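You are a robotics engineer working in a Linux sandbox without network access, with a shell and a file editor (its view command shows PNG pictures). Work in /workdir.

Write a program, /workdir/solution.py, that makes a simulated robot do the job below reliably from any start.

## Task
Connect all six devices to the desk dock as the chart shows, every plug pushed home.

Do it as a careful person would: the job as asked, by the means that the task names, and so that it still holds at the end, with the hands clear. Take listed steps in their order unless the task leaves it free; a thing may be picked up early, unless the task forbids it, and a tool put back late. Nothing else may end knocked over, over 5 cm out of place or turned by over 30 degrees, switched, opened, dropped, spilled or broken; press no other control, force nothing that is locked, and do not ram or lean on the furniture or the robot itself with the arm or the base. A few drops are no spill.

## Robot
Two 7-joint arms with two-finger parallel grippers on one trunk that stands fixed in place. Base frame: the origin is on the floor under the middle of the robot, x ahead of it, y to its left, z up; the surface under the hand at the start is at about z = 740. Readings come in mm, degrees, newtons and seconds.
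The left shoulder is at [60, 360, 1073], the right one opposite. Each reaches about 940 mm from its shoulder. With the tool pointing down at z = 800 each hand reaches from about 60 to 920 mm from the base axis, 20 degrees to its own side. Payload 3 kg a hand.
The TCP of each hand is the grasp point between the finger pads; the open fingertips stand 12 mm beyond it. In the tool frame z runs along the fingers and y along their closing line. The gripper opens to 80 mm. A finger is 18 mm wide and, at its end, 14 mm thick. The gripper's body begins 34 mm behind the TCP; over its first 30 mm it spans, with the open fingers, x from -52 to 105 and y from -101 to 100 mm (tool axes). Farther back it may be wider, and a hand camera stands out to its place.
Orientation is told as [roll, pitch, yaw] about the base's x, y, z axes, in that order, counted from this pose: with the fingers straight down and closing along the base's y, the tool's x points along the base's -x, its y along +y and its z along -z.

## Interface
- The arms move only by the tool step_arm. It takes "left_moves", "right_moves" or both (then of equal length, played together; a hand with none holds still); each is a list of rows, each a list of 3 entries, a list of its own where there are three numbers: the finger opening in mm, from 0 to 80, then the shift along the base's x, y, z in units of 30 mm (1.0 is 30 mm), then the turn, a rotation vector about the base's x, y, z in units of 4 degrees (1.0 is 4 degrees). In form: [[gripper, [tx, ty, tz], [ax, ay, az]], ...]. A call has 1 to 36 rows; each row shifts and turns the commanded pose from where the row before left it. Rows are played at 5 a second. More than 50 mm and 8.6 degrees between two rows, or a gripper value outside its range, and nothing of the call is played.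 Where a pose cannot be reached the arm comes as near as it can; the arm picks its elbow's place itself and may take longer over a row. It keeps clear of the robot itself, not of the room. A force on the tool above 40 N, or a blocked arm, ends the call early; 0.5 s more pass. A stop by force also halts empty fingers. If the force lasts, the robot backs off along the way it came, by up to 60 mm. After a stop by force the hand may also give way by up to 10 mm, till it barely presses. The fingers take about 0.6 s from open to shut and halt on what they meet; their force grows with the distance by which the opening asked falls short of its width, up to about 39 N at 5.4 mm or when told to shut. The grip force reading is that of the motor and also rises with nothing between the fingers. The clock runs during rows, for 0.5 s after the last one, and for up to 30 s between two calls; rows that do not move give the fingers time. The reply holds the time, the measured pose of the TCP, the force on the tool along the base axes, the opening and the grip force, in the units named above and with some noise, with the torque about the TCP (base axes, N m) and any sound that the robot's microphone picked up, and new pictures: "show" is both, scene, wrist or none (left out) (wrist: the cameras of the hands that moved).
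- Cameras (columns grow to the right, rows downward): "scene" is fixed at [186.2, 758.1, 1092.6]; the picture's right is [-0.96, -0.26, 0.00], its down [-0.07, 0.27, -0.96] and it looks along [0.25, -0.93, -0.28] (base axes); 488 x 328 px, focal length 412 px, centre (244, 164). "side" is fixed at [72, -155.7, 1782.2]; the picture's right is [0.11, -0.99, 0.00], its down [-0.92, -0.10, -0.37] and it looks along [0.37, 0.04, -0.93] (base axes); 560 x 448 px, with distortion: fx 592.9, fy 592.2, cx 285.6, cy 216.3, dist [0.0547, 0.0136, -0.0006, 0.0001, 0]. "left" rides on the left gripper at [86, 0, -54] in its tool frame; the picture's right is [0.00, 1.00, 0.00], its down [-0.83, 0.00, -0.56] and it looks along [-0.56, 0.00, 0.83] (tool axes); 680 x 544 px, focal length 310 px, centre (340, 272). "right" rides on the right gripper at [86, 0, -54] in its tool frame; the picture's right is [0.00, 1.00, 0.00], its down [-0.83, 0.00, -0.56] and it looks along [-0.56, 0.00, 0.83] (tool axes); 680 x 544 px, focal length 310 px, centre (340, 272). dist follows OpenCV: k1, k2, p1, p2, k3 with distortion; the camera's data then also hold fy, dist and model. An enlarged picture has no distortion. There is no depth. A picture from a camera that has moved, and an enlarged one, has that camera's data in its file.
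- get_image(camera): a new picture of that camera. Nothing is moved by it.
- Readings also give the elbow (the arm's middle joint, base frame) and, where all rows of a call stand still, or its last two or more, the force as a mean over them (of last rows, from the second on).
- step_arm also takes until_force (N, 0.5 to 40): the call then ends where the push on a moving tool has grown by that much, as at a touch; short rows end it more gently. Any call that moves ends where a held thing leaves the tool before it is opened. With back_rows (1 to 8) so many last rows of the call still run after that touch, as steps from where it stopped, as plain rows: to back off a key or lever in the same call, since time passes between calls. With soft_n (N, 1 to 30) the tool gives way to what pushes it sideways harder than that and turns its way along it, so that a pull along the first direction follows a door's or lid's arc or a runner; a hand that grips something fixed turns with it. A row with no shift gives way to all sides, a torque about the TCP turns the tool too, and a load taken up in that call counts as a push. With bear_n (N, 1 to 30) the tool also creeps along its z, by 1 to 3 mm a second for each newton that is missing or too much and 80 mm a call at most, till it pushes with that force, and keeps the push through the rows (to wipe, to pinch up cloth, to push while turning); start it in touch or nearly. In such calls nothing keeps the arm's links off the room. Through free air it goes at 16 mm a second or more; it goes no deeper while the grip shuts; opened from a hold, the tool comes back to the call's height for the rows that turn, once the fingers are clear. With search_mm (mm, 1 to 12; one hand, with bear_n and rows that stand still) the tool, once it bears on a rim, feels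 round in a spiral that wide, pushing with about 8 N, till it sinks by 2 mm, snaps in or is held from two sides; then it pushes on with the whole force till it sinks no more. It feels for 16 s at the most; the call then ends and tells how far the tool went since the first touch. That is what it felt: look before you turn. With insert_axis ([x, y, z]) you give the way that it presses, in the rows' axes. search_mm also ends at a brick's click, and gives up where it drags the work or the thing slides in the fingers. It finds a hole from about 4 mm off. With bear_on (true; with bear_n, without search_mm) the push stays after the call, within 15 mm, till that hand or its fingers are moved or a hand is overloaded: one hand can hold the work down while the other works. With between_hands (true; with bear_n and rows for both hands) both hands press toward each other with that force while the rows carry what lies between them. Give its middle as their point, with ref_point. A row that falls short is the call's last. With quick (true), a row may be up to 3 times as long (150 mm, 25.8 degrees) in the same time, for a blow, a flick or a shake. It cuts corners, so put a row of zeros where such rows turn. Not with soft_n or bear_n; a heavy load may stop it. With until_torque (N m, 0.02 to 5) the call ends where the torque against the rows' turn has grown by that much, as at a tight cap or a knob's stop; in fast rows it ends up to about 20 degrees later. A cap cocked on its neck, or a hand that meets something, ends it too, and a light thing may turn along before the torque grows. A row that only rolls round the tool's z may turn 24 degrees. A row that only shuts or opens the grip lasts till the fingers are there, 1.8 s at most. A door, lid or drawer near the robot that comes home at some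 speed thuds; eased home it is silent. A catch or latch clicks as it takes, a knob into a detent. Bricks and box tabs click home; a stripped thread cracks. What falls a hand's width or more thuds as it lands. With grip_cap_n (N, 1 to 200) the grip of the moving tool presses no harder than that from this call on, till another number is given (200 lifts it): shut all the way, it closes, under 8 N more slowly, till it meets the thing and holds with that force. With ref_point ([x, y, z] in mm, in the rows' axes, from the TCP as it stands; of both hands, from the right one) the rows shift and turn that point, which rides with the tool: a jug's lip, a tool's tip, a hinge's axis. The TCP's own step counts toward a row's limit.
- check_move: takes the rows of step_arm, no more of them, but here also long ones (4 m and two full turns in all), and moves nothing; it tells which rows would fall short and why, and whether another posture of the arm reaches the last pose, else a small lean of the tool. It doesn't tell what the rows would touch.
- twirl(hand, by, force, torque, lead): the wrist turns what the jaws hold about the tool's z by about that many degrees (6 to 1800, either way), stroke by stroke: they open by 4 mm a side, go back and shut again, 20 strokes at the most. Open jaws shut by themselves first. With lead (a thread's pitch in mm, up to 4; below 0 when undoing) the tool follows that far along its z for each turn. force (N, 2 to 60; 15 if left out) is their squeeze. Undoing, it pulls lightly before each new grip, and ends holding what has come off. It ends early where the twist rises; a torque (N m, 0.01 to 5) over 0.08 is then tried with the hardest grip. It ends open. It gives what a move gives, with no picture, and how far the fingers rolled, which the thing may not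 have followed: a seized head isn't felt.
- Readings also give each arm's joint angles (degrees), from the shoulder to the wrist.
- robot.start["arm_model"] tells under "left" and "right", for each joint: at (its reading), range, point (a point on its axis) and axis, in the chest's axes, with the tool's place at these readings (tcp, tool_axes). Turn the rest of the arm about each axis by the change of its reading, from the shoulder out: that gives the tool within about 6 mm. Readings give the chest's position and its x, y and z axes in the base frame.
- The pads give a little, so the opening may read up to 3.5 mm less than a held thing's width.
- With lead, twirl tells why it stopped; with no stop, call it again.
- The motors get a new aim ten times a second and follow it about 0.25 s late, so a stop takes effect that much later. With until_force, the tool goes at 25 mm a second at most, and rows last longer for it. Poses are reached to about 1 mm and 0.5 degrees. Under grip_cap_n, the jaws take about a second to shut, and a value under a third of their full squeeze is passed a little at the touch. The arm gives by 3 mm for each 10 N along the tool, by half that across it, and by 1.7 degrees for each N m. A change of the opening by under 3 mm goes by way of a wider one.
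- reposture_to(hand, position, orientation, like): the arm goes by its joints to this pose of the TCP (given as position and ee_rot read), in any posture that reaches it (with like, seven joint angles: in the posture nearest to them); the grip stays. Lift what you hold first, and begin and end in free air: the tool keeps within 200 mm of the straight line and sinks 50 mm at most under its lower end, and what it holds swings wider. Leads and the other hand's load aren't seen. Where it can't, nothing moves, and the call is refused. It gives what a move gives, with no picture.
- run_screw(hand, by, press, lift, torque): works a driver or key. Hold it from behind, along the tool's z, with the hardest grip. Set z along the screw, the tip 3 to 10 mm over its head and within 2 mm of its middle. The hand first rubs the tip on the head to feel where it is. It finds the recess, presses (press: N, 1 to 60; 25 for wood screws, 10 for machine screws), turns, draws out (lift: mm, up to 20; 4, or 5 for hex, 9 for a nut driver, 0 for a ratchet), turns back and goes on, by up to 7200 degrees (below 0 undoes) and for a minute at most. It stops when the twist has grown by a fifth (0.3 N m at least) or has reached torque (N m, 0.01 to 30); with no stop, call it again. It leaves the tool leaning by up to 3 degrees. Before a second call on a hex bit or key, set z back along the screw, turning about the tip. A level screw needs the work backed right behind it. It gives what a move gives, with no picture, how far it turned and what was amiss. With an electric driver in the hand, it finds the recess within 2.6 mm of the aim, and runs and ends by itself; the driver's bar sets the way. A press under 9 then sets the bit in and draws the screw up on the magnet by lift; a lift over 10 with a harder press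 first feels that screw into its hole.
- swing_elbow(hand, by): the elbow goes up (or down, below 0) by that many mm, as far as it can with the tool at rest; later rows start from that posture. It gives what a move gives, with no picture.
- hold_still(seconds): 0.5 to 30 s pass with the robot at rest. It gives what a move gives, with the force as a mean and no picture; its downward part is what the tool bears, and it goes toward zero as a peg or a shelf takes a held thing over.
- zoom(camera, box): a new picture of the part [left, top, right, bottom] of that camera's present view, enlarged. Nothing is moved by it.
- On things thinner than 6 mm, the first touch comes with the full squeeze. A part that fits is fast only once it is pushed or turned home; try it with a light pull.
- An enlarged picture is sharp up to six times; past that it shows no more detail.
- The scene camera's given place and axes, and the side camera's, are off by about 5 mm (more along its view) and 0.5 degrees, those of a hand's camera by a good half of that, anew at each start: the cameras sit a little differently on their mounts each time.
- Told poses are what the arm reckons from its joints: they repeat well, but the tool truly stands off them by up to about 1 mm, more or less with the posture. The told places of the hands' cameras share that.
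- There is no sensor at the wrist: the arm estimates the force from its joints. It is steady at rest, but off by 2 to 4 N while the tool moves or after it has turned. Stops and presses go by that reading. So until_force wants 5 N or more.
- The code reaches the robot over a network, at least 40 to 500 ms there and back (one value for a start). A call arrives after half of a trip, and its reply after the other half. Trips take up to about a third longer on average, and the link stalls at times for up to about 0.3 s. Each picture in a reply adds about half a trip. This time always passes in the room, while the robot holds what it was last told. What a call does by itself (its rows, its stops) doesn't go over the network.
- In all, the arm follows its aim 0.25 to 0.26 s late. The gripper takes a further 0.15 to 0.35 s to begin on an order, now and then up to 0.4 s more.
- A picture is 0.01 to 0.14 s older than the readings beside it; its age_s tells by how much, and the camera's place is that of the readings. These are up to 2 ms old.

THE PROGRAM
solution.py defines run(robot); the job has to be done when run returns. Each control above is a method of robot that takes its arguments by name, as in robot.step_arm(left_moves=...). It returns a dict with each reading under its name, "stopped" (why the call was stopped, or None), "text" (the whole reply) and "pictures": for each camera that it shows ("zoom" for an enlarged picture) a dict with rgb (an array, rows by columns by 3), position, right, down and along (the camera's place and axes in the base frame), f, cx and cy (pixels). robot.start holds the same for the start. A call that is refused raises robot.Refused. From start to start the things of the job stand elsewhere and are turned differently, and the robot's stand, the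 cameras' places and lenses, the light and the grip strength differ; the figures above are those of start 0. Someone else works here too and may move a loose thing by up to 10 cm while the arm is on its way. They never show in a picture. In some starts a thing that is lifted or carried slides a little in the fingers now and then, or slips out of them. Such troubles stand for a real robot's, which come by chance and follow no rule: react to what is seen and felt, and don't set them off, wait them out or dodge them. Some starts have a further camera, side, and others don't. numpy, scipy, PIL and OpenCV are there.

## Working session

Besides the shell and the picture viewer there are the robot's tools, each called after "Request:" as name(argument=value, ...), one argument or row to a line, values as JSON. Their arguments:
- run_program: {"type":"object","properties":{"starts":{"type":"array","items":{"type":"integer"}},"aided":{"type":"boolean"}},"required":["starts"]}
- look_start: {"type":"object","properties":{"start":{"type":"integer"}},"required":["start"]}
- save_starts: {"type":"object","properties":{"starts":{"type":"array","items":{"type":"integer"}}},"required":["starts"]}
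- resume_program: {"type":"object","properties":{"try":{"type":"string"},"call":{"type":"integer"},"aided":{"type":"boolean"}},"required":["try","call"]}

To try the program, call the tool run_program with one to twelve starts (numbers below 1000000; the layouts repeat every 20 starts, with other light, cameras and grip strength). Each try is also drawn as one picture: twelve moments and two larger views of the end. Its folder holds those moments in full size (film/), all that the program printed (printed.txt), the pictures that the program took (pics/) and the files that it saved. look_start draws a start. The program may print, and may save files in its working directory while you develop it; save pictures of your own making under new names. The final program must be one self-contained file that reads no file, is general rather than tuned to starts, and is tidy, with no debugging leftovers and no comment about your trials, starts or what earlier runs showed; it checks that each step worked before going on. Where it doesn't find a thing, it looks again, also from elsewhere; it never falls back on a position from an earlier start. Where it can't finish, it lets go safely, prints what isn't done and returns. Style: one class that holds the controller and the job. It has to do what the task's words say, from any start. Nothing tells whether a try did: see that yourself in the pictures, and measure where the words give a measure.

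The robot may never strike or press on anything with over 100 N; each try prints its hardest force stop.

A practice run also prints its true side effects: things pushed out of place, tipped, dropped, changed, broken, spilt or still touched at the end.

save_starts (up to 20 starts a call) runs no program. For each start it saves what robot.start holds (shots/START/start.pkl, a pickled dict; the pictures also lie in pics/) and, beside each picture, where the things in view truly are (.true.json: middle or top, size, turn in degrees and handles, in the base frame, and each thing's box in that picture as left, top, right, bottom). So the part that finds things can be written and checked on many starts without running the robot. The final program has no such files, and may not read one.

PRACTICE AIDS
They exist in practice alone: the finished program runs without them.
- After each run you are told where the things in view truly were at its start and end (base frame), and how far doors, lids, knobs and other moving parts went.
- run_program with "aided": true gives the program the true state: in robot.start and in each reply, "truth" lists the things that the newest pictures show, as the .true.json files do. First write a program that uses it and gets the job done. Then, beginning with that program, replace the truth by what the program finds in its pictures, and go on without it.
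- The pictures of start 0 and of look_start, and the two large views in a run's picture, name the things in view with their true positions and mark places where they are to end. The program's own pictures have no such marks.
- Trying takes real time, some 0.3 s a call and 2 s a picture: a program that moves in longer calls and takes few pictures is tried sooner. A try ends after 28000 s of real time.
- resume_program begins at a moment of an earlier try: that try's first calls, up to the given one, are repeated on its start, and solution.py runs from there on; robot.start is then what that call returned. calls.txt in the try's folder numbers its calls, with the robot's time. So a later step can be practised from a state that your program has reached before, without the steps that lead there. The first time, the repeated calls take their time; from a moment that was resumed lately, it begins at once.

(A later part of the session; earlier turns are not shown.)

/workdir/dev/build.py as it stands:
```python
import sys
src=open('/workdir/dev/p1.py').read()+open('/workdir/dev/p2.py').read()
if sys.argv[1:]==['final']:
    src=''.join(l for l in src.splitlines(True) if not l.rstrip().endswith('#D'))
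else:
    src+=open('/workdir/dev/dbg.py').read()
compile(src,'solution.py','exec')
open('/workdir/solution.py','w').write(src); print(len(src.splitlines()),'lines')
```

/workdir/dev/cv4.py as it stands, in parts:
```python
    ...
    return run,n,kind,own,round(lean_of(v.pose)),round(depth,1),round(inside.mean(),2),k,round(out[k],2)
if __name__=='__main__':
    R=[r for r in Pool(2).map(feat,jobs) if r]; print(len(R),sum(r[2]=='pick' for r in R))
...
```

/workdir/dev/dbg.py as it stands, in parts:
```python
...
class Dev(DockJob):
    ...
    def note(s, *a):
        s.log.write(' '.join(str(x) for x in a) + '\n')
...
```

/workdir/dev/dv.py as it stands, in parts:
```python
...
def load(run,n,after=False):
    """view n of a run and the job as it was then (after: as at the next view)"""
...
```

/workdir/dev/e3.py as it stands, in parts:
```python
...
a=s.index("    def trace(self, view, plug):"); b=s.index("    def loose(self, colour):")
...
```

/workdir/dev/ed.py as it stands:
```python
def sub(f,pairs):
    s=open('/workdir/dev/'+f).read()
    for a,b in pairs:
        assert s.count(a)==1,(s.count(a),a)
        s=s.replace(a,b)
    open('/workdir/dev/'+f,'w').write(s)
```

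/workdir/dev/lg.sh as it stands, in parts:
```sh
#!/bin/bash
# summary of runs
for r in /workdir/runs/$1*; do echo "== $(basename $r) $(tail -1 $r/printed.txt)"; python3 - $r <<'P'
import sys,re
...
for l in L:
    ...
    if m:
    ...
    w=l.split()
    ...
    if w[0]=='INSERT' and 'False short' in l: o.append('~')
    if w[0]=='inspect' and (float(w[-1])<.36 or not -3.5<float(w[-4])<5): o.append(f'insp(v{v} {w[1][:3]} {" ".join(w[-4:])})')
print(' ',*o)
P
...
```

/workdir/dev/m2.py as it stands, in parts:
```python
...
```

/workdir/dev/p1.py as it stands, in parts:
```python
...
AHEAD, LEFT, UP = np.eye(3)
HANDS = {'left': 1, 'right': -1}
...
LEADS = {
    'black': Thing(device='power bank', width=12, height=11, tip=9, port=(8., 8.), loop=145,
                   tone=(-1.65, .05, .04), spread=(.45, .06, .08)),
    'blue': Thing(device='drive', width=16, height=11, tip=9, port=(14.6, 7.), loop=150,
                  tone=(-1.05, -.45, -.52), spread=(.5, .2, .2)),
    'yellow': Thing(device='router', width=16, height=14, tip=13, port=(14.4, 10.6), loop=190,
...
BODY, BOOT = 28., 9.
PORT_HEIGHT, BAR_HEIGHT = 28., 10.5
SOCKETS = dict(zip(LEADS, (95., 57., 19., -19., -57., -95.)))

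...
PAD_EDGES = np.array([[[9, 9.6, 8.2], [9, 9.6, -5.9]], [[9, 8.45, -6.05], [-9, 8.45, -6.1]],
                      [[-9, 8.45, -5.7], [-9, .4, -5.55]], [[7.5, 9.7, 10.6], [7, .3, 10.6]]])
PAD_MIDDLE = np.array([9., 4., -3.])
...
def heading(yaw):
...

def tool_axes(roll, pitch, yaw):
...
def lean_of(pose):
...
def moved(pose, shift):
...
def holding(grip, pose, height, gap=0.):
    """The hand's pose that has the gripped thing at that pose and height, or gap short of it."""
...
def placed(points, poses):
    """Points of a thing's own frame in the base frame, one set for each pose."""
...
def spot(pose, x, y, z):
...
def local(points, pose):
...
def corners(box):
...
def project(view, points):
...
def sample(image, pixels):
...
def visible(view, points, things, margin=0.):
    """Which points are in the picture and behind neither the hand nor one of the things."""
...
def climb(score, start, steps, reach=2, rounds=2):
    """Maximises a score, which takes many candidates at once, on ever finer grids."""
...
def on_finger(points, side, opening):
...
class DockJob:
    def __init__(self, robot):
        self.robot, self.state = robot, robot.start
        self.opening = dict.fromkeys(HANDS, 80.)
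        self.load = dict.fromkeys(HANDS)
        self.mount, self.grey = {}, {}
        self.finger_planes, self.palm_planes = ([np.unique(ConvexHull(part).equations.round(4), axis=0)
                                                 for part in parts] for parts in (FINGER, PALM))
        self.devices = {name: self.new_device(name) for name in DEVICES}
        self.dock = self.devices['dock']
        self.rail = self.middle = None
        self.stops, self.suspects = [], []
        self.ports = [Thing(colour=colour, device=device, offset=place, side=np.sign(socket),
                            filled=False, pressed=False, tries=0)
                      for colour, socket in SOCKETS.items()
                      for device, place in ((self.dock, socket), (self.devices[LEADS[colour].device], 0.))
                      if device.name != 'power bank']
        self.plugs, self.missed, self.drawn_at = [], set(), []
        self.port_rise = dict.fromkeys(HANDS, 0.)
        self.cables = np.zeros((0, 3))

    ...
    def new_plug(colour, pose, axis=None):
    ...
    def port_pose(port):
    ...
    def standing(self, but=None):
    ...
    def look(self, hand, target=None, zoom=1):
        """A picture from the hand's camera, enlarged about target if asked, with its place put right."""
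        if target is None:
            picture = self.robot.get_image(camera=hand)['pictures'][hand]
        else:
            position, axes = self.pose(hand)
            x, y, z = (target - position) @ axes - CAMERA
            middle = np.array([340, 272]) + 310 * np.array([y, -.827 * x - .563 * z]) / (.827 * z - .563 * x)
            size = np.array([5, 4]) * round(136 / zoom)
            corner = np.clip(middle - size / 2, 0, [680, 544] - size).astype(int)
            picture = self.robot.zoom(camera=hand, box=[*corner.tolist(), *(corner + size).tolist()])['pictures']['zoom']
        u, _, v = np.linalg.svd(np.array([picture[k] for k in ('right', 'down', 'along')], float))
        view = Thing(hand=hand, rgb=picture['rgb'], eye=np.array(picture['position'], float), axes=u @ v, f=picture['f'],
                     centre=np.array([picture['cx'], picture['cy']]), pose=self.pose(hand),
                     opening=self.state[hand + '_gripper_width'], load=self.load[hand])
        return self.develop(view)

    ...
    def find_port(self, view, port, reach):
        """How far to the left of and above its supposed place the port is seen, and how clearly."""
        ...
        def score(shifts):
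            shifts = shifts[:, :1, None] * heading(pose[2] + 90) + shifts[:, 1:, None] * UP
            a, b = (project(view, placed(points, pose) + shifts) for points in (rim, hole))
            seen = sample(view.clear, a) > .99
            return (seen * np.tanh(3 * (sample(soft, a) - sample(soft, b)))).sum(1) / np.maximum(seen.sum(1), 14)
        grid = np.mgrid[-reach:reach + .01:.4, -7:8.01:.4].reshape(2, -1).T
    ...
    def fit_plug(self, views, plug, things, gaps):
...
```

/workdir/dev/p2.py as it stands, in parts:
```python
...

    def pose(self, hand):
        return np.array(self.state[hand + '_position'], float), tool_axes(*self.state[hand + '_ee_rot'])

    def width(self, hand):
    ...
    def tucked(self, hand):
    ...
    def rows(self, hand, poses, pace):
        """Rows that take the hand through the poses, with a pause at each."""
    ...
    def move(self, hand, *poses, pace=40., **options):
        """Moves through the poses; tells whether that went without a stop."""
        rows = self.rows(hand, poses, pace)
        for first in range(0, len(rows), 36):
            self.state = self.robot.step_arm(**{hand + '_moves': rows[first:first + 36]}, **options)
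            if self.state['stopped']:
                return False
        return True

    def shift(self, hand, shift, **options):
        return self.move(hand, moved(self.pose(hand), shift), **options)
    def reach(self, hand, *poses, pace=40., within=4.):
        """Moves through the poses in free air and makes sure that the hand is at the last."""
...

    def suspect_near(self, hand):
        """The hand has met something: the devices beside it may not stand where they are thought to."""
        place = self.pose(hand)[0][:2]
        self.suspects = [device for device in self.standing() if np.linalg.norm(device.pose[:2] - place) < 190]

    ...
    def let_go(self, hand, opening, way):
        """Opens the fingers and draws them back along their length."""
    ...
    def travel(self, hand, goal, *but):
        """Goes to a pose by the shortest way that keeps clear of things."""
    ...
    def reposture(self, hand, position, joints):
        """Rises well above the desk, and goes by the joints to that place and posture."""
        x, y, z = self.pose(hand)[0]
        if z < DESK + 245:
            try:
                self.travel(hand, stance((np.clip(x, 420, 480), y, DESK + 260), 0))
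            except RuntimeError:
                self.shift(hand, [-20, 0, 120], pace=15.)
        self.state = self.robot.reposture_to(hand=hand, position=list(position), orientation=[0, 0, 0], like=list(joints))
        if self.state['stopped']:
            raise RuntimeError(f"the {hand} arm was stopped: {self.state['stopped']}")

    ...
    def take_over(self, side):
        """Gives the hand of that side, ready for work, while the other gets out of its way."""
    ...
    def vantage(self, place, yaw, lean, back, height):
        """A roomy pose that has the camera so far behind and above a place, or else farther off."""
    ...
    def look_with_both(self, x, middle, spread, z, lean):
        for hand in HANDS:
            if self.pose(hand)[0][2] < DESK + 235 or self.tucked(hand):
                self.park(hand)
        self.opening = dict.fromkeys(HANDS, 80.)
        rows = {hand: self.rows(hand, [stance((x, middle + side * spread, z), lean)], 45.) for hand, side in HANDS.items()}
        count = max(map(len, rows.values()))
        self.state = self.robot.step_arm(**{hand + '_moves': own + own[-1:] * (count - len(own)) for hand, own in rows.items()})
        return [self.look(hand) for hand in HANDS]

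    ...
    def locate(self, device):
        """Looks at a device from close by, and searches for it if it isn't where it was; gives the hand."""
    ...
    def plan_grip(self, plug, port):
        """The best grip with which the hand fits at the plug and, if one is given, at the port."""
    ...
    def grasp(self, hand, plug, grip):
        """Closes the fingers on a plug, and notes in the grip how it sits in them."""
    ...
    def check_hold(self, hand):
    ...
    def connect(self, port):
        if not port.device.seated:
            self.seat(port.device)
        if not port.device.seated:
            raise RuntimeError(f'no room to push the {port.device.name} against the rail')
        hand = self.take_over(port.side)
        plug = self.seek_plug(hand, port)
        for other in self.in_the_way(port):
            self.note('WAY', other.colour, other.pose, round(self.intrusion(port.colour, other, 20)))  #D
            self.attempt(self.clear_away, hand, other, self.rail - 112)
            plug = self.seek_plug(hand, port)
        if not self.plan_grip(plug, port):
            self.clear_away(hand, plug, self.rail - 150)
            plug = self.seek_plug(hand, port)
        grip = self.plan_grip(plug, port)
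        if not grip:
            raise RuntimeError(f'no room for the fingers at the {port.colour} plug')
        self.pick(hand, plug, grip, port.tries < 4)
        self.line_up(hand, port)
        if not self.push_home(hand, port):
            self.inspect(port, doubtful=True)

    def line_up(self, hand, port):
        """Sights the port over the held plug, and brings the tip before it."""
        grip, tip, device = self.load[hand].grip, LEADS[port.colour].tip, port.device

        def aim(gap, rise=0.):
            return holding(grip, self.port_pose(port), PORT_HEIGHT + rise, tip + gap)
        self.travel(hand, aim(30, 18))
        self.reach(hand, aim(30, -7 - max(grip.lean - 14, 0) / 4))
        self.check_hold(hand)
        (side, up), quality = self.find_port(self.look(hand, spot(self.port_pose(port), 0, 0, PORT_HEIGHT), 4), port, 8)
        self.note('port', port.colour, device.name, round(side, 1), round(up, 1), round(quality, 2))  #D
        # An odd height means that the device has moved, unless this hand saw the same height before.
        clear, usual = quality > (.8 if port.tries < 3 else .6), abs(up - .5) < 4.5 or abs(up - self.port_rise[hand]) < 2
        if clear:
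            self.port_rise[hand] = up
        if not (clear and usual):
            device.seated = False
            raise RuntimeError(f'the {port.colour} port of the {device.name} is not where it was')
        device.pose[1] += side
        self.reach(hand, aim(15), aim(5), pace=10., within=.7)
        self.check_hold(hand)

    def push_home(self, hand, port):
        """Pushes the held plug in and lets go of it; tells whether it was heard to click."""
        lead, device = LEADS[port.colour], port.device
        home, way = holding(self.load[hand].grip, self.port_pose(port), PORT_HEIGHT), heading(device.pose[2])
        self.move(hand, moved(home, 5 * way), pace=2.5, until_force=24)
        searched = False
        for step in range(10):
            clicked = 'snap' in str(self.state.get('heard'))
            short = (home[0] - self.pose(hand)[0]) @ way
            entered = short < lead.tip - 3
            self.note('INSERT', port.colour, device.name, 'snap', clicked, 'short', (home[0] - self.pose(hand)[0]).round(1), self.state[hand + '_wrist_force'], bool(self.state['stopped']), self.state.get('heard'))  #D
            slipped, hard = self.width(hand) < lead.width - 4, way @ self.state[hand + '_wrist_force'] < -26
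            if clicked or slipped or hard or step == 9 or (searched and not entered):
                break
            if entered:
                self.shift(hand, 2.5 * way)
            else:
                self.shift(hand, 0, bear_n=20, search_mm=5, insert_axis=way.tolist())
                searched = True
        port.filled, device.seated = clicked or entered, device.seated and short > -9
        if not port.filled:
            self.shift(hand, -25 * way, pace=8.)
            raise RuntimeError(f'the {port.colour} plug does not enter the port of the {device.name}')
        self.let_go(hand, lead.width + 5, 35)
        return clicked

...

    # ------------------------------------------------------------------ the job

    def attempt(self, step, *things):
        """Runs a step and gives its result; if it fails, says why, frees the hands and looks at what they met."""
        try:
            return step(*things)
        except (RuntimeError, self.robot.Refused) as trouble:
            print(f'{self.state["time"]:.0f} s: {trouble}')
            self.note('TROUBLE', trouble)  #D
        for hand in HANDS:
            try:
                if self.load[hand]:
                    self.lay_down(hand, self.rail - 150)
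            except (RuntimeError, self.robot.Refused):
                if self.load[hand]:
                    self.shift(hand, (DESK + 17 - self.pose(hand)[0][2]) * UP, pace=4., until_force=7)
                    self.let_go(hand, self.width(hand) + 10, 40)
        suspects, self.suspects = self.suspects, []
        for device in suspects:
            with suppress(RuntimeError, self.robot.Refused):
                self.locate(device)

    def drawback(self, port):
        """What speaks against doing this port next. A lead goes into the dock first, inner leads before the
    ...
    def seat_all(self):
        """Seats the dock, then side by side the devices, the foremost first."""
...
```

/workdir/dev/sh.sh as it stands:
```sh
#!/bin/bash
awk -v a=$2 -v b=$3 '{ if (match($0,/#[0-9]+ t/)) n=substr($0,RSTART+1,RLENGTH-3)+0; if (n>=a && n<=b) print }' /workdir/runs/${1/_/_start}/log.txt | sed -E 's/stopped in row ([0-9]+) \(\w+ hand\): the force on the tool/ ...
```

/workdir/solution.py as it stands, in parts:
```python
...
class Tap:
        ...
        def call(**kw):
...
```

View /workdir/v/a.png

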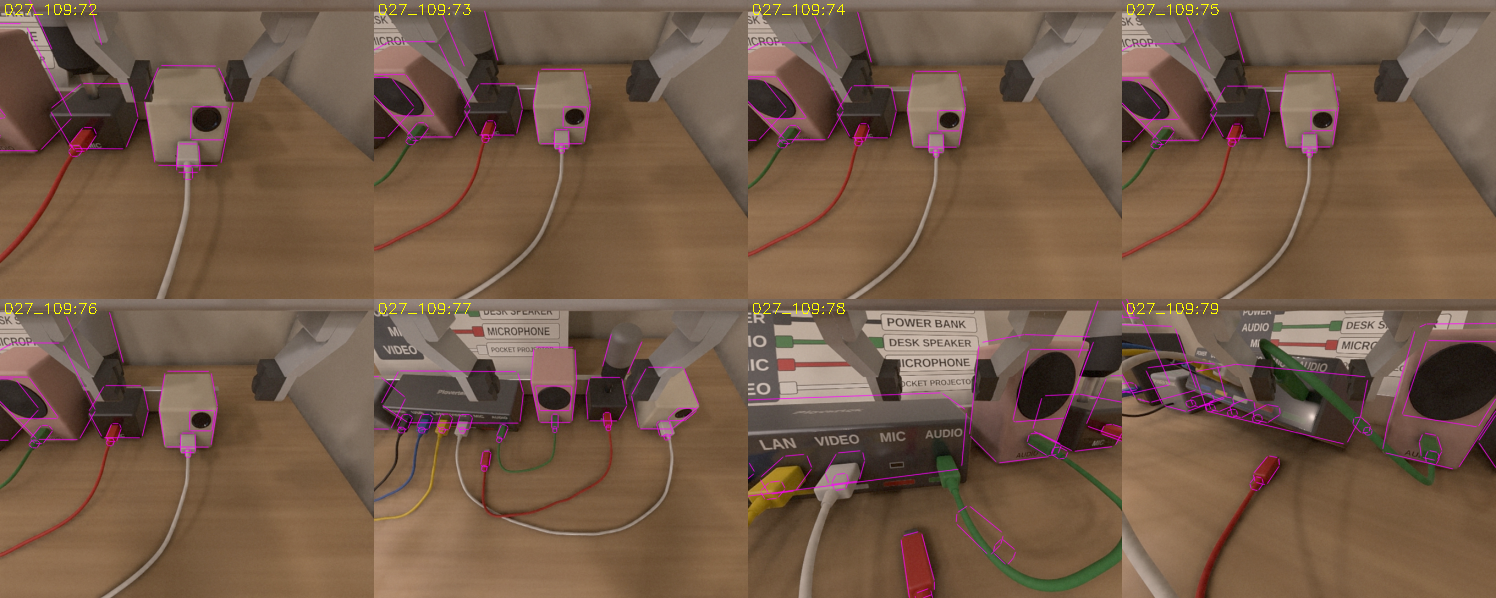

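```bash
cd /workdir/dev; cat > e1.py <<'E'
from dv import *
T={'green':[(457,-149,-5),(450,-240,-5)],'red':[(419,-107,10),(458,-335,10)],'white':[(489,-80,-13)],'yellow':[(422,-60,0),(422,311,0)],'blue':[(408,-12,-15),(467,212,-15)]}
for n in list(range(0,6))+[21,22,23]:
    J,v=load('026_109',n,True); o=[]
    for c,L in T.items():
        for x,y,yaw in L:
            pose=np.r_[np.array([x,y])+heading(yaw)[:2]*14,yaw]; p=J.new_plug(c,pose)
            if not visible(v,placed(corners(p.boxes[0]),pose),[]).all(): continue
            J.fit_plug([v],p,[],(5,3.5,2.5,1.5,1))
            if p.quality>.5: o.append(f'{c[0]}{(p.pose-pose)[:2].round(1)}')
    print(n,v.hand,v.eye.round(),round(lean_of(v.pose)),*o)
E
python e1.py; grep -E '#(1|3|7|20|30|60|110|115) t' ../runs/026_start109/log.txt | cut -c1-170; sed -n 1,30p ../runs/026_start109/calls.txt | cut -c1-100 | head -5
```

```text
0 left [ 375.  231. 1070.] -20 r[2.1 0.8] w[ 0.9 -0.8] b[0.9 0.1] b[0.5 0. ]
1 right [ 378. -299. 1074.] -20 g[-3.5 -0.6] g[-3.5 -1.9] r[ 0.2 -0.4] r[0.4 0.3] w[-1.4 -0.6] y[-4.   0.3] b[-1.8 -0.2]
2 left [ 550.  230. 1134.] -15 w[ 0.  -0.8] y[-5.8  1.2] b[-0.4 -0.5] b[-1.8 -0.3]
3 right [ 550. -299. 1137.] -15 g[-4.5  0.6] g[-5.3 -0.3] r[-1.2  0.8] r[-0.9 -2.6]
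4 left [ 562.  262. 1128.] -10 b[-1.1 -0.5]
5 right [ 563. -377. 1132.] -10
21 right [ 384. -249.  979.] 6 g[-5.2 -3.5] g[-5.6 -4.1] r[-1.4 -4.6] r[-1.4 -1.8] w[-3.9 -4.7] y[-5.4 -3.8]
22 right [ 388. -250.  979.] 6 g[-5.4 -3.9] g[-6.1 -4.1] r[-1.6 -4.2] r[-2.5 -1.1] w[-3.9 -5.2] y[-5.2 -3.4]
23 right [ 353. -137.  847.] 14 g[-5.8 -1.4] g[-5.9 -1.1] r[-1.9 -3.2] w[-4.6 -3.6] y[-5.4 -3. ]
    #1 t1.9 l n6 p[439.7, 229.9, 989.8] r[0.0, 19.8, 0.0] F[-0.9, -0.5, 1.1] w80.0 el[95, 346, 1397] q[12, -8, 5, 138, 6, 69, 13]  
    #1 t1.9 r n6 p[440.4, -300.1, 989.9] r[0.0, 20.3, 0.0] F[0.6, -0.5, -1.8] w80.0 el[87, -358, 1398] q[10, -10, -2, 140, 2, 70, 7]  
    #7 t8.9 l n3 p[638.8, 260.8, 1060.9] r[0.0, 10.0, -0.1] F[-0.9, -1.0, 0.9] w80.0 el[210, 337, 1362] q[8, 13, 2, 101, 1, 76, 9]  
    #7 t8.9 r n3 p[639.0, -379.0, 1060.4] r[-0.1, 10.0, -0.1] F[0.8, -1.6, -3.7] w80.0 el[206, -359, 1365] q[4, 12, -6, 103, 1, 75, -2]  
    #30 t74.5 l n2 p[585.3, 319.6, 851.5] r[0.0, 0.1, 0.3] F[-1.0, 1.5, 0.3] w80.0 el[207, 146, 1271] q[-107, -46, 112, 127, 60, 50, -34]  
    #60 t134.7 r n7 p[456.3, -453.7, 893.2] r[0.3, -5.5, -0.3] F[0.4, -1.6, -1.8] w80.0 el[128, -292, 1385] q[-80, -14, 73, 156, 35, 27, -38]  
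    #115 t238.3 l n4 p[478.3, -56.5, 877.1] r[-0.3, -6.0, 0.0] F[0.2, -0.1, -1.0] w80.0 el[41, 84, 1247] q[-70, -51, 111, 118, 59, 51, 10]  
1 1.9 s step_arm
2 2.4 s get_image
3 3.1 s get_image
4 5.5 s step_arm
5 5.8 s get_image
```

Request:
save_starts(
  starts=[109],
)

```text
shots/109: start.pkl, pics/000_scene.true.json, pics/000_right.true.json, pics/000_left.true.json, pics/000_side.true.json
```

```bash
cd /workdir/dev; for r in ../runs/02[67]*; do awk -v r=$(basename $r) '/^VIEW/{v=$2} /^port /{ if ($6<0.93 && v<100) print r, v, $0}' $r/log.txt; done; cat ../runs/02[0-7]*/log.txt | awk '/^port / && $6>0.9 {h[int(($5+10)*2+0.5)/2-10]++} END{for (k in h) print k, h[k]}' | sort -n | tr '\n' ';'; bash lg.sh 027_start105; bash lg.sh 027_start117
```

```text
026_start105 52 port yellow router -0.4 2.7 0.73
026_start109 45 port yellow router -0.2 -0.2 0.73
026_start112 38 port yellow router 0.0 -0.2 0.86
026_start116 63 port yellow router 0.2 2.0 0.86
026_start121 59 port yellow router 0.3 0.8 0.71
026_start121 64 port yellow router 0.0 1.5 0.91
026_start81 59 port yellow router 0.6 1.8 0.91
027_start107 49 port yellow router -0.4 0.3 0.71
027_start107 53 port yellow router -0.2 0.2 0.71
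027_start107 57 port yellow router -0.4 0.5 0.83
027_start111 38 port yellow router -0.6 1.0 0.87
027_start112 36 port yellow router 0.3 -0.2 0.86
027_start115 52 port yellow router -0.2 1.8 0.88
-3.5 16;-3 15;-1.5 4;-1 7;-0.5 43;0 185;0.5 198;1 155;1.5 25;2 16;2.5 10;3 2;== 027_start105 t 686.4 views 93 calls 444
  CARRY LAY [STOP#70] [STOP#71] [STOP#72] [STOP#79] gre/doc gre/spe LAY bla/doc blu/doc dr38 blu/dri yel/doc yel/rou red/doc WAY(whi 13) LAY dr23 red/mic ~ whi/doc ~ ~ whi/pro insp(v66 whi -4.3 5.3 -2 0.71) 
  !! t551 #349 v66 the fingers did not close on the white plug alone
 whi/doc [heard: pop#383]
== 027_start117 t 450.5 views 63 calls 299
  [STOP#53] gre/doc gre/spe LAY 
  !! t157 #97 v24 the right hand falls short
 LAY bla/doc blu/doc blu/dri yel/doc yel/rou gre/spe red/doc red/mic whi/doc whi/pro
```

```bash
cd /workdir/dev; python m2.py 027_107:49:yellow:rou 026_121:59:yellow:rou 026_105:52:yellow:rou 027_111:38:yellow:rou >/dev/null; python -c "
import cv2; a=cv2.imread('/workdir/v/a.png'); cv2.imwrite('/workdir/v/b.png',cv2.resize(a,None,fx=.6,fy=.6,interpolation=cv2.INTER_AREA))"; bash sh.sh 027_105 300 392 140 | grep -vE 'cand|^travel' | grep -E 'INSERT|insp|port|TROUBLE|pop|NEXT|sighted|gripped|VIEW|confirm' | cut -c1-120; python sv.py 4 0.55 027_105:62,64,65,66,67,69,72,75
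```

```text
NEXT white projector whi0
VIEW 56 #303 cpu 60
sighted white [ 446.7 -478.6    0. ] -> [ 449.2 -487.2  -17.5] 0.68
gripped -0.8 ahead -20.6 high -0.4 [0.2, -1.2, 0.6]
VIEW 57 #309 cpu 61
VIEW 58 #312 cpu 61
port white projector -0.5 0.5 1.0
INSERT white projector snap True short [-1.7  0.3 -0.1] [-12.7, -0.6, 1.1] False snap
VIEW 59 #318 cpu 61
inspect white projector 0.9 0.0 0 0.63
VIEW 60 #320 cpu 61
inspect red microphone 4.2 -1.1 0 0.41
VIEW 61 #322 cpu 61
inspect green speaker 0.0 -0.1 0 0.75
VIEW 62 #324 cpu 61
inspect green dock 0.7 0.7 1 0.56
VIEW 63 #326 cpu 62
inspect red dock -0.7 -1.2 -4 0.44
VIEW 64 #328 cpu 62
inspect white dock -2.6 0.6 1 0.72
VIEW 65 #333 cpu 62
confirm dock [606.7 -59.4   0. ] -> [607.9 -64.    2.4] 0.59
VIEW 66 #338 cpu 62
inspect white dock -4.3 5.3 -2 0.71
gripped -20.0 ahead -21.0 high 5.8 [-0.9, -0.6, -0.6]
gripped -20.0 ahead -20.2 high 5.2 [-1.9, -1.8, 0.8]
TROUBLE the fingers did not close on the white plug alone
VIEW 67 #354 cpu 63
inspect yellow dock 2.9 1.2 -7 0.53
VIEW 68 #356 cpu 63
inspect blue dock 1.6 1.3 -5 0.68
VIEW 69 #358 cpu 63
inspect black dock 3.9 1.5 -4 0.37
VIEW 70 #360 cpu 64
inspect blue drive 0.9 1.1 1 0.7
VIEW 71 #362 cpu 64
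inspect yellow router 1.4 -0.4 -2 0.61
VIEW 72 #364 cpu 64
confirm dock [607.9 -64.    2.4] -> [607.7 -59.2  -0.8] 0.62
VIEW 73 #370 cpu 65
confirm dock [606.8 -59.2   0. ] -> [608.4 -59.4  -0.4] 0.61
NEXT white dock whi60
VIEW 74 #375 cpu 65
VIEW 75 #377 cpu 67
sighted white [616.2 -63.2   0. ] -> [616.2 -63.2   0. ] 0.47
VIEW 76 #387 cpu 68
VIEW 77 #389 cpu 69
sighted white [558.1 -84.3   0. ] -> [609.9 -64.6   6.5] 0.6
VIEW 78 #391 cpu 71
sighted white [609.9 -64.6   6.5] -> [612.8 -78.2   2.5] 0.6
```

View /workdir/v/b.png

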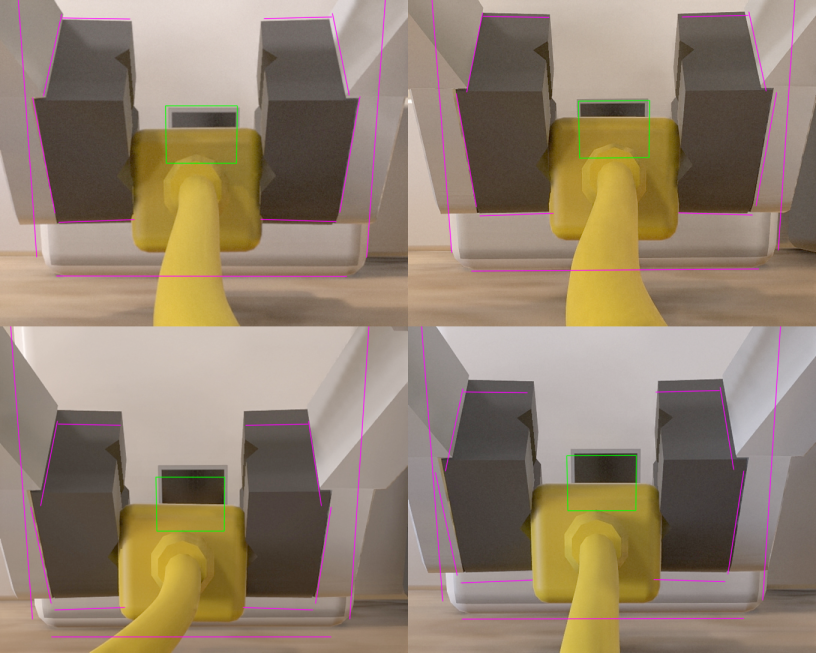

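View /workdir/v/a.png

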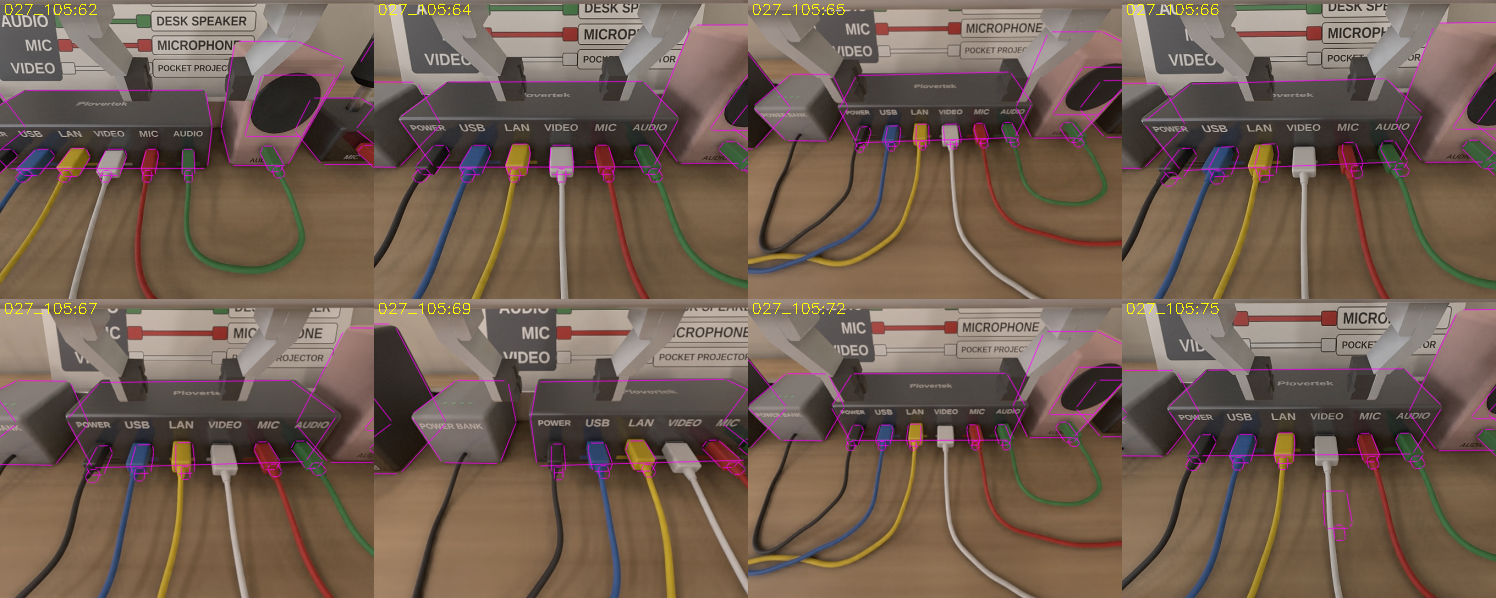

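```bash
cd /workdir/dev; grep -l dist ../runs/02*/pics/000_{left,right}.json | wc -l; cat ../runs/026_start105/pics/000_left.json; echo; cat > m3.py <<'E'
from dv import *
from multiprocessing import Pool
def f(r):
    run=r.split('/')[2].replace('start',''); v=0; out={}
    for l in open(r+'/log.txt'):
        if l.startswith('VIEW'): v=int(l.split()[1])
        if l.startswith('port ') and v<70:
            J,w=load(run,v); tcp,axes=w.pose
            pts=[];inw=[]
            for side,(a,b) in itertools.product((-1,1),PAD_EDGES):
                line=tcp+on_finger(np.vstack([np.linspace(a,b,10)[1:-1],PAD_MIDDLE]),side,w.opening)@axes.T
                px=project(w,line); n=(px[-2]-px[0])[::-1]*[1,-1]
                pts.append(line[:-1]); inw+=[n*np.sign(n@(px[-1]-px[0]))/np.linalg.norm(n)]*8
            pts=np.vstack(pts); inw=np.array(inw); px=project(w,pts); ok=((px>40)&(px<[640,504])).all(1)
            soft=cv2.GaussianBlur(np.ascontiguousarray(w.tones[...,0]),(0,0),2)
            def score(e):
                p=project(w,pts[ok]+e[:,None,:1]*w.axes[0]+e[:,None,1:]*w.axes[1])
                return np.tanh(3*np.abs(sample(soft,p-3*inw[ok])-sample(soft,p+3*inw[ok]))).sum(1)
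            e,_=climb(score,(0,0),(.25,.25),14,1)
            out.setdefault(w.hand,[]).append([*e,float(l.split()[-2])])
    return run,{h:np.median(a,0).round(1).tolist() for h,a in out.items()}
if __name__=='__main__':
    for run,o in Pool(2).map(f,sorted(glob.glob('../runs/02[467]*'))): print(run,o.get('left'),o.get('right'))
E
python m3.py
```

```text
0
{"position": [444.9, 198.8, 1068.5], "right": [0.0017, 1.0, -0.0007], "down": [0.8264, -0.0011, 0.5631], "along": [0.5631, -0.0016, -0.8265], "f": 309.6, "cx": 340.0, "cy": 272.0, "age_s": 0.023}
024_61 [0.0, 0.8, 1.2] [0.2, 0.0, 0.3]
024_67 [-0.5, -0.5, -0.2] [0.0, 0.2, -0.5]
024_71 [-0.2, 0.2, 0.6] [0.2, 0.5, 0.4]
024_72 [-0.2, 0.5, 0.7] [0.0, 0.8, 0.8]
024_75 [0.0, 1.5, 1.5] [0.2, 0.5, 0.6]
024_78 [-0.5, 1.0, 1.1] [-0.6, 0.4, 1.9]
024_79 [0.2, 0.0, 1.2] [0.2, -0.4, 0.0]
024_81 [0.4, 0.9, 0.8] [0.2, -0.4, 0.8]
024_82 [-0.5, 0.8, 1.2] [-0.2, 0.5, 1.0]
024_84 [0.0, -0.2, 0.4] [-0.2, 0.5, 1.1]
024_90 [-0.2, 0.5, 0.8] [0.0, -0.2, 0.0]
024_91 [-0.5, 0.5, 1.0] [0.6, 0.0, -0.2]
026_100 [0.5, 0.5, 1.1] [0.1, -0.1, 0.0]
026_101 [0.0, 0.5, 0.3] [-0.1, 0.1, 0.2]
026_103 [-0.2, 0.8, 0.0] [0.4, 0.8, 1.0]
026_105 [0.0, 1.6, 2.4] [-0.5, 0.2, 0.6]
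026_109 [0.0, -0.5, -0.2] [0.0, -0.1, -3.3]
026_111 [-0.2, 1.0, 1.1] [0.0, 0.0, -0.2]
026_112 [0.0, -0.5, -0.2] [0.0, 0.1, 0.2]
026_113 [-0.2, 1.0, -0.2] [-0.1, 0.0, -0.2]
026_114 [-0.2, 0.2, 0.6] [-0.5, -0.1, 0.4]
026_116 [0.0, 0.8, 1.2] [0.2, 0.5, -0.3]
026_121 [0.1, 0.0, 0.4] [0.0, 0.4, 0.8]
026_81 [0.5, 0.8, 0.6] [0.5, 0.0, 0.8]
027_102 [-0.2, -0.2, -0.3] [0.2, 0.0, 0.2]
027_104 [-0.5, 0.2, 0.5] [0.0, 0.0, 0.4]
027_105 [0.2, 1.2, 2.4] [-0.2, 0.5, 0.5]
027_106 [0.0, -0.2, 0.2] [-0.4, 0.4, 0.6]
027_107 [0.0, -0.2, 0.0] [-0.1, 0.0, 0.0]
027_108 [-0.5, -0.5, 0.0] [-0.2, 0.6, 0.4]
027_109 [-0.5, -0.2, -0.2] [-0.1, -0.1, -3.2]
027_110 [0.2, -0.5, -0.3] [0.0, -0.5, -0.2]
027_111 [-0.5, 1.0, 1.2] [0.0, 0.0, -0.3]
027_112 [-0.2, -0.2, -0.2] [0.2, 0.0, 0.2]
027_115 [0.5, 0.8, 1.2] [0.4, 0.0, 0.6]
027_117 [0.0, 1.0, 1.0] [-0.1, 0.5, 0.4]
```

```bash
cd /workdir/dev; cp p1.py p1_027.py; cp p2.py p2_027.py; python - <<'E'
from ed import sub
sub('p1.py',[("        self.port_rise = dict.fromkeys(HANDS, 0.)\n",""),
("        self.mount, self.grey = {}, {}\n","        self.mount, self.grey = {}, {}\n        self.height_error = dict.fromkeys(HANDS, 0.)\n        self.troubles = 0\n"),
("filled=False, pressed=False, tries=0","filled=False, firm=False, tries=0"),
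("""        view = Thing(hand=hand, rgb=picture['rgb'], eye=np.array(picture['position'], float), axes=u @ v, f=picture['f'],
                     centre=np.array([picture['cx'], picture['cy']]), pose=self.pose(hand),
""","""        view = Thing(hand=hand, rgb=picture['rgb'], eye=picture['position'] + self.height_error[hand] * UP, axes=u @ v,
                     f=picture['f'], centre=np.array([picture['cx'], picture['cy']]), pose=self.pose(hand),
"""),
("np.maximum(seen.sum(1), 14)","np.maximum(seen.sum(1), 12)")])
s=open('p2.py').read()
a=s.index("    def line_up(self, hand, port):"); b=s.index("    # ------------------------------------------------------------------ the job")
s=s[:a]+'''    def line_up(self, hand, port):
        """Sights the port over the held plug, and brings the tip before it."""
        grip, tip, device = self.load[hand].grip, LEADS[port.colour].tip, port.device

        def aim(gap, rise=0.):
            return holding(grip, self.port_pose(port), PORT_HEIGHT + rise, tip + gap)
        self.travel(hand, aim(30, 18))
        self.reach(hand, aim(30, -7 - max(grip.lean - 14, 0) / 3))
        self.check_hold(hand)
        view = self.look(hand, spot(self.port_pose(port), 0, 0, PORT_HEIGHT), 4)
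        (side, up), quality = self.find_port(view, port, 8)
        self.note('port', port.colour, device.name, round(side, 1), round(up, 1), round(quality, 2))  #D
        clear = quality > (.8 if port.tries < 3 else .6)
        if clear and abs(up - .5) > 3 and port.tries < 4:
            # The arm reckons its height wrongly, or the device has moved; the next sighting tells which.
            self.height_error[hand] = np.clip(self.height_error[hand] - up, -5, 5)
            clear = False
        if not clear:
            device.seated = False
            raise RuntimeError(f'the {port.colour} port of the {device.name} is not where it was')
        device.pose[1] += side
        self.reach(hand, aim(15), aim(5), pace=10., within=.7)
        self.check_hold(hand)

    def push_home(self, hand, port):
        """Pushes the held plug in and lets go of it; it is firm if it was heard to click."""
        lead, device = LEADS[port.colour], port.device
        home, way = holding(self.load[hand].grip, self.port_pose(port), PORT_HEIGHT), heading(device.pose[2])
        self.move(hand, moved(home, 5 * way), pace=2.5, until_force=24)
        searched = False
        for step in range(10):
            short = (home[0] - self.pose(hand)[0]) @ way
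            port.firm = self.heard('snap')
            port.filled = port.filled or port.firm or short < lead.tip - 3
            self.note('INSERT', port.colour, device.name, 'snap', port.firm, 'short', (home[0] - self.pose(hand)[0]).round(1), self.state[hand + '_wrist_force'], bool(self.state['stopped']), self.state.get('heard'))  #D
            slipped, hard = self.width(hand) < lead.width - 4, way @ self.state[hand + '_wrist_force'] < -26
            if port.firm or slipped or hard or step == 9 or (searched and not port.filled):
                break
            if port.filled:
                self.shift(hand, 2.5 * way)
            else:
                self.shift(hand, 0, bear_n=20, search_mm=5, insert_axis=way.tolist())
                searched = True
        device.seated = device.seated and port.filled and short > -9
        if not port.filled:
            self.shift(hand, -25 * way, pace=8.)
            raise RuntimeError(f'the {port.colour} plug does not enter the port of the {device.name}')
        self.let_go(hand, lead.width + 5, 35)

    def inspect(self, port, doubtful=False):
        """Tells whether all is well at a filled port. An empty port is noted; a plug that is in doubt,
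        or is seen to stand out, is gripped again and pushed until it holds."""
        for again in (False, True):
            if again:
                self.locate(port.device)
            hand, home = self.take_over(port.side), self.port_pose(port)
            self.opening[hand] = 44.
            self.travel(hand, self.vantage(spot(home, -BODY / 2, 0, 0), 0, 14, 110, 135))
            view, plug = self.look(hand), self.new_plug(port.colour, home, PORT_HEIGHT)
            self.fit_plug([view], plug, self.standing(), (3.5, 2.5, 1.5, 1))
            ahead, side, _ = local(spot(plug.pose, 0, 0, 0), home)
            seen = plug.quality > .33 and abs(side) < 7 and -plug.lead.tip - 2 < ahead < 12
            empty = self.find_port(view, port, 8)[1] > .85
            self.note('inspect', port.colour, port.device.name, empty, port.firm, round(ahead, 1), round(side, 1), round(plug.pose[2] - home[2]), round(plug.quality, 2))  #D
            if seen and not empty and (-6 if port.firm else -2.2) < ahead < 8:
                if not doubtful:
                    return True
                break
        else:
            if empty and not seen:
                port.filled = port.firm = False
                return False
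            if port.firm and not (seen and ahead < 0):
                return True
        if seen:
            port.device.pose[1] += side
        plug.pose = np.r_[spot(self.port_pose(port), ahead if seen else 0, 0, 0)[:2], home[2]]
        grip = self.plan_grip(plug, port)
        if grip:
            self.grasp(hand, plug, grip)
            self.push_home(hand, port)
            port.firm = True
        return False

'''+s[b:]
open('p2.py','w').write(s)
sub('p2.py',[("""        return np.array(self.state[hand + '_position'], float), tool_axes(*self.state[hand + '_ee_rot'])
""","""        return self.state[hand + '_position'] + self.height_error[hand] * UP, tool_axes(*self.state[hand + '_ee_rot'])

    def heard(self, sound):
        return sound in str(self.state.get('heard'))
"""),
("""rows[first:first + 36]}, **options)
""","""rows[first:first + 36]}, **options)
            if self.heard('pop'):
                self.suspect_near(hand)
                for port in self.ports:
                    port.firm = False
"""),
("""        if not self.push_home(hand, port):
            self.inspect(port, doubtful=True)
""","""        self.push_home(hand, port)
        if not port.firm:
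            self.inspect(port, doubtful=True)
"""),
("""            self.note('TROUBLE', trouble)  #D
""","""            self.note('TROUBLE', trouble)  #D
            self.troubles += 1
""")])
E
grep -n "def attempt" -A75 p2.py
```

```text
672:    def attempt(self, step, *things):
673-        """Runs a step and gives its result; if it fails, says why, frees the hands and looks at what they met."""
674-        try:
675-            return step(*things)
676-        except (RuntimeError, self.robot.Refused) as trouble:
677-            print(f'{self.state["time"]:.0f} s: {trouble}')
678-            self.note('TROUBLE', trouble)  #D
679-            self.troubles += 1
680-        for hand in HANDS:
681-            try:
682-                if self.load[hand]:
683-                    self.lay_down(hand, self.rail - 150)
684-            except (RuntimeError, self.robot.Refused):
685-                if self.load[hand]:
686-                    self.shift(hand, (DESK + 17 - self.pose(hand)[0][2]) * UP, pace=4., until_force=7)
687-                    self.let_go(hand, self.width(hand) + 10, 40)
688-        suspects, self.suspects = self.suspects, []
689-        for device in suspects:
690-            with suppress(RuntimeError, self.robot.Refused):
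691-                self.locate(device)
692-
693-    def drawback(self, port):
694-        """What speaks against doing this port next. A lead goes into the dock first, inner leads before the
695-        outer ones that loop round them, and no lead should come to lie on another's plug."""
696-        early = port.device is not self.dock and len(self.open_ports(port.colour)) > 1
697-        inner = sum(encloses(port.colour, colour) for colour in LEADS if self.open_ports(colour))
698-        idle = not self.tucked('left' if port.side > 0 else 'right')
699-        return 50 * port.tries + 140 * (early + inner) + 10 * idle + 15 * len(self.in_the_way(port))
700-
701-    def seat_all(self):
702-        """Seats the dock, then side by side the devices, the foremost first."""
703-        others = sorted(self.standing(self.dock), key=lambda d: d.pose[0] if d.pose[0] < self.rail else 0)
704-        left = [device for device in others if device.pose[1] > self.middle]
705-        right = [device for device in others if device.pose[1] <= self.middle]
706-        for device in [self.dock] + 2 * left + 2 * right:
707-            if not device.seated:
708-                self.attempt(self.seat, device)
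709-
710-    def work(self):
711-        for _ in range(2):
712-            if self.rail is None:
713-                self.attempt(self.survey)
714-        for _ in range(4 if self.rail else 0):
715-            if not all(port.filled for port in self.ports):
716-                self.seat_all()
717-            while ports := [port for port in self.ports if not port.filled and port.tries < 5]:
718-                port = min(ports, key=self.drawback)
719-                self.note('NEXT', port.colour, port.device.name, *[f'{p.colour[:3]}{self.drawback(p):.0f}' for p in ports])  #D
720-                port.tries += 1
721-                self.attempt(self.connect, port)
722-            first = 1 if self.tucked('left') else -1
723-            filled = sorted((p for p in self.ports if p.filled), key=lambda p: (-first * p.side, -first * self.port_pose(p)[1]))
724-            if all([self.attempt(self.inspect, port) for port in filled]):
725-                break
726-        for hand in HANDS:
727-            self.attempt(self.park, hand)
728-        for port in self.ports:
729-            if not port.filled:
730-                print(f'Not done: the {port.colour} plug in the {port.device.name}.')
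731-
732-
733-def run(robot):
734-    DockJob(robot).work()
```

```bash
cd /workdir/dev; python - <<'E'
from ed import sub
sub('p1.py',[("self.robot.get_image(camera=hand)['pictures'][hand]","self.call('get_image', camera=hand)['pictures'][hand]"),
("""            picture = self.robot.zoom(camera=hand, box=[*corner.tolist(), *(corner + size).tolist()])['pictures']['zoom']
""","""            box = [*corner.tolist(), *(corner + size).tolist()]
            picture = self.call('zoom', camera=hand, box=box)['pictures']['zoom']
"""),
("SOCKETS = dict(","MOST_TRIES, MOST_TROUBLES = 5, 30\nSOCKETS = dict(")])
sub('p2.py',[("""    def heard(self, sound):
        return sound in str(self.state.get('heard'))
""",""),
("""    def pose(self, hand):
""","""    def call(self, control, **arguments):
        \"\"\"Works a control of the robot, and listens for a plug being pulled out.\"\"\"
        reply = getattr(self.robot, control)(**arguments)
        if 'pop' in str(reply.get('heard')):
            self.suspect_near()
            for port in self.ports:
                port.firm = False
        return reply

    def pose(self, hand):
"""),
("""            self.state = self.robot.step_arm(**{hand + '_moves': rows[first:first + 36]}, **options)
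            if self.heard('pop'):
                self.suspect_near(hand)
                for port in self.ports:
                    port.firm = False
""","""            self.state = self.call('step_arm', **{hand + '_moves': rows[first:first + 36]}, **options)
"""),
("""                self.suspect_near(hand)
                raise""","""                self.suspect_near()
                raise"""),
("""        else:
            self.suspect_near(hand)
""","""        else:
            self.suspect_near()
"""),
("""    def suspect_near(self, hand):
        \"\"\"The hand has met something: the devices beside it may not stand where they are thought to.\"\"\"
        place = self.pose(hand)[0][:2]
""","""    def suspect_near(self):
        \"\"\"The hand at work has met something: the devices beside it may have been shifted.\"\"\"
        place = min((self.pose(hand)[0] for hand in HANDS), key=lambda position: position[2])[:2]
"""),
("self.robot.reposture_to(hand=hand, position=list(position), orientation=[0, 0, 0], like=list(joints))","self.call('reposture_to', hand=hand, position=list(position), orientation=[0, 0, 0], like=list(joints))"),
("""        self.state = self.robot.step_arm(**{hand + '_moves': own + own[-1:] * (count - len(own)) for hand, own in rows.items()})
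""","""        moves = {hand + '_moves': own + own[-1:] * (count - len(own)) for hand, own in rows.items()}
        self.state = self.call('step_arm', **moves)
"""),
("self.heard('snap')","'snap' in str(self.state.get('heard'))"),
("""                if not doubtful:
                    return True
                break
""","""                port.firm = not doubtful
                if port.firm:
                    return True
                break
"""),
("""        for _ in range(4 if self.rail else 0):
            if not all(port.filled for port in self.ports):
                self.seat_all()
            while ports := [port for port in self.ports if not port.filled and port.tries < 5]:
                port = min(ports, key=self.drawback)
                self.note('NEXT', port.colour, port.device.name, *[f'{p.colour[:3]}{self.drawback(p):.0f}' for p in ports])  #D
                port.tries += 1
                self.attempt(self.connect, port)
            first = 1 if self.tucked('left') else -1
            filled = sorted((p for p in self.ports if p.filled), key=lambda p: (-first * p.side, -first * self.port_pose(p)[1]))
            if all([self.attempt(self.inspect, port) for port in filled]):
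                break
""","""        for _ in range(4 if self.rail else 0):
            self.connect_all()
            if self.troubles >= MOST_TROUBLES or self.inspect_all():
                break
"""),
("""                print(f'Not done: the {port.colour} plug in the {port.device.name}.')
""","""                print(f'Not done: the {port.colour} plug in the {port.device.name}.')
            elif not port.firm:
                print(f'Not made sure of: that the {port.colour} plug is home in the {port.device.name}.')
"""),
("""    def work(self):
""","""    def to_do(self):
        return [port for port in self.ports
                if not port.filled and port.tries < MOST_TRIES and self.troubles < MOST_TROUBLES]

    def connect_all(self):
        if self.to_do():
            self.seat_all()
        while self.to_do():
            port = min(self.to_do(), key=self.drawback)
            self.note('NEXT', port.colour, port.device.name, *[f'{p.colour[:3]}{self.drawback(p):.0f}' for p in self.to_do()])  #D
            port.tries += 1
            self.attempt(self.connect, port)

    def inspect_all(self):
        \"\"\"Looks at every plug that is in, the working hand's first; tells whether all of them are home.\"\"\"
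        first = 1 if self.tucked('left') else -1
        filled = [port for port in self.ports if port.filled]
        filled.sort(key=lambda port: (-first * port.side, -first * self.port_pose(port)[1]))
        return all([self.attempt(self.inspect, port) for port in filled])

    def work(self):
""")])
E
sed -n 1,32p p2.py; grep -n "self.robot\." p1.py p2.py | grep -v Refused; python build.py; cp ../solution.py sol_028.py; python -m pyflakes ../solution.py 2>/dev/null | head; sed -i "s/-3.5<float(w\[-4\])<5/-3.5<float(w[-4])<5 or w[-6]=='True'/" lg.sh
```

```text
    # ------------------------------------------------------------------ moving

    def call(self, control, **arguments):
        """Works a control of the robot, and listens for a plug being pulled out."""
        reply = getattr(self.robot, control)(**arguments)
        if 'pop' in str(reply.get('heard')):
            self.suspect_near()
            for port in self.ports:
                port.firm = False
        return reply

    def pose(self, hand):
        return self.state[hand + '_position'] + self.height_error[hand] * UP, tool_axes(*self.state[hand + '_ee_rot'])


    def width(self, hand):
        return self.state[hand + '_gripper_width']

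    def tucked(self, hand):
        return self.state[hand + '_joint angles'][4] > 12

    def rows(self, hand, poses, pace):
        """Rows that take the hand through the poses, with a pause at each."""
        rows, opening = [], float(self.opening[hand])
        for start, goal in zip([self.pose(hand), *poses], poses):
            shift, turn = offset(start, goal)
            count = int(max(np.linalg.norm(shift) / pace, np.linalg.norm(turn) / 7)) + 1
            rows += [[opening, (shift / count / 30).tolist(), (turn / count / 4).tolist()]] * count
            rows.append([opening, [0, 0, 0], [0, 0, 0]])
        return rows

1393 lines
```

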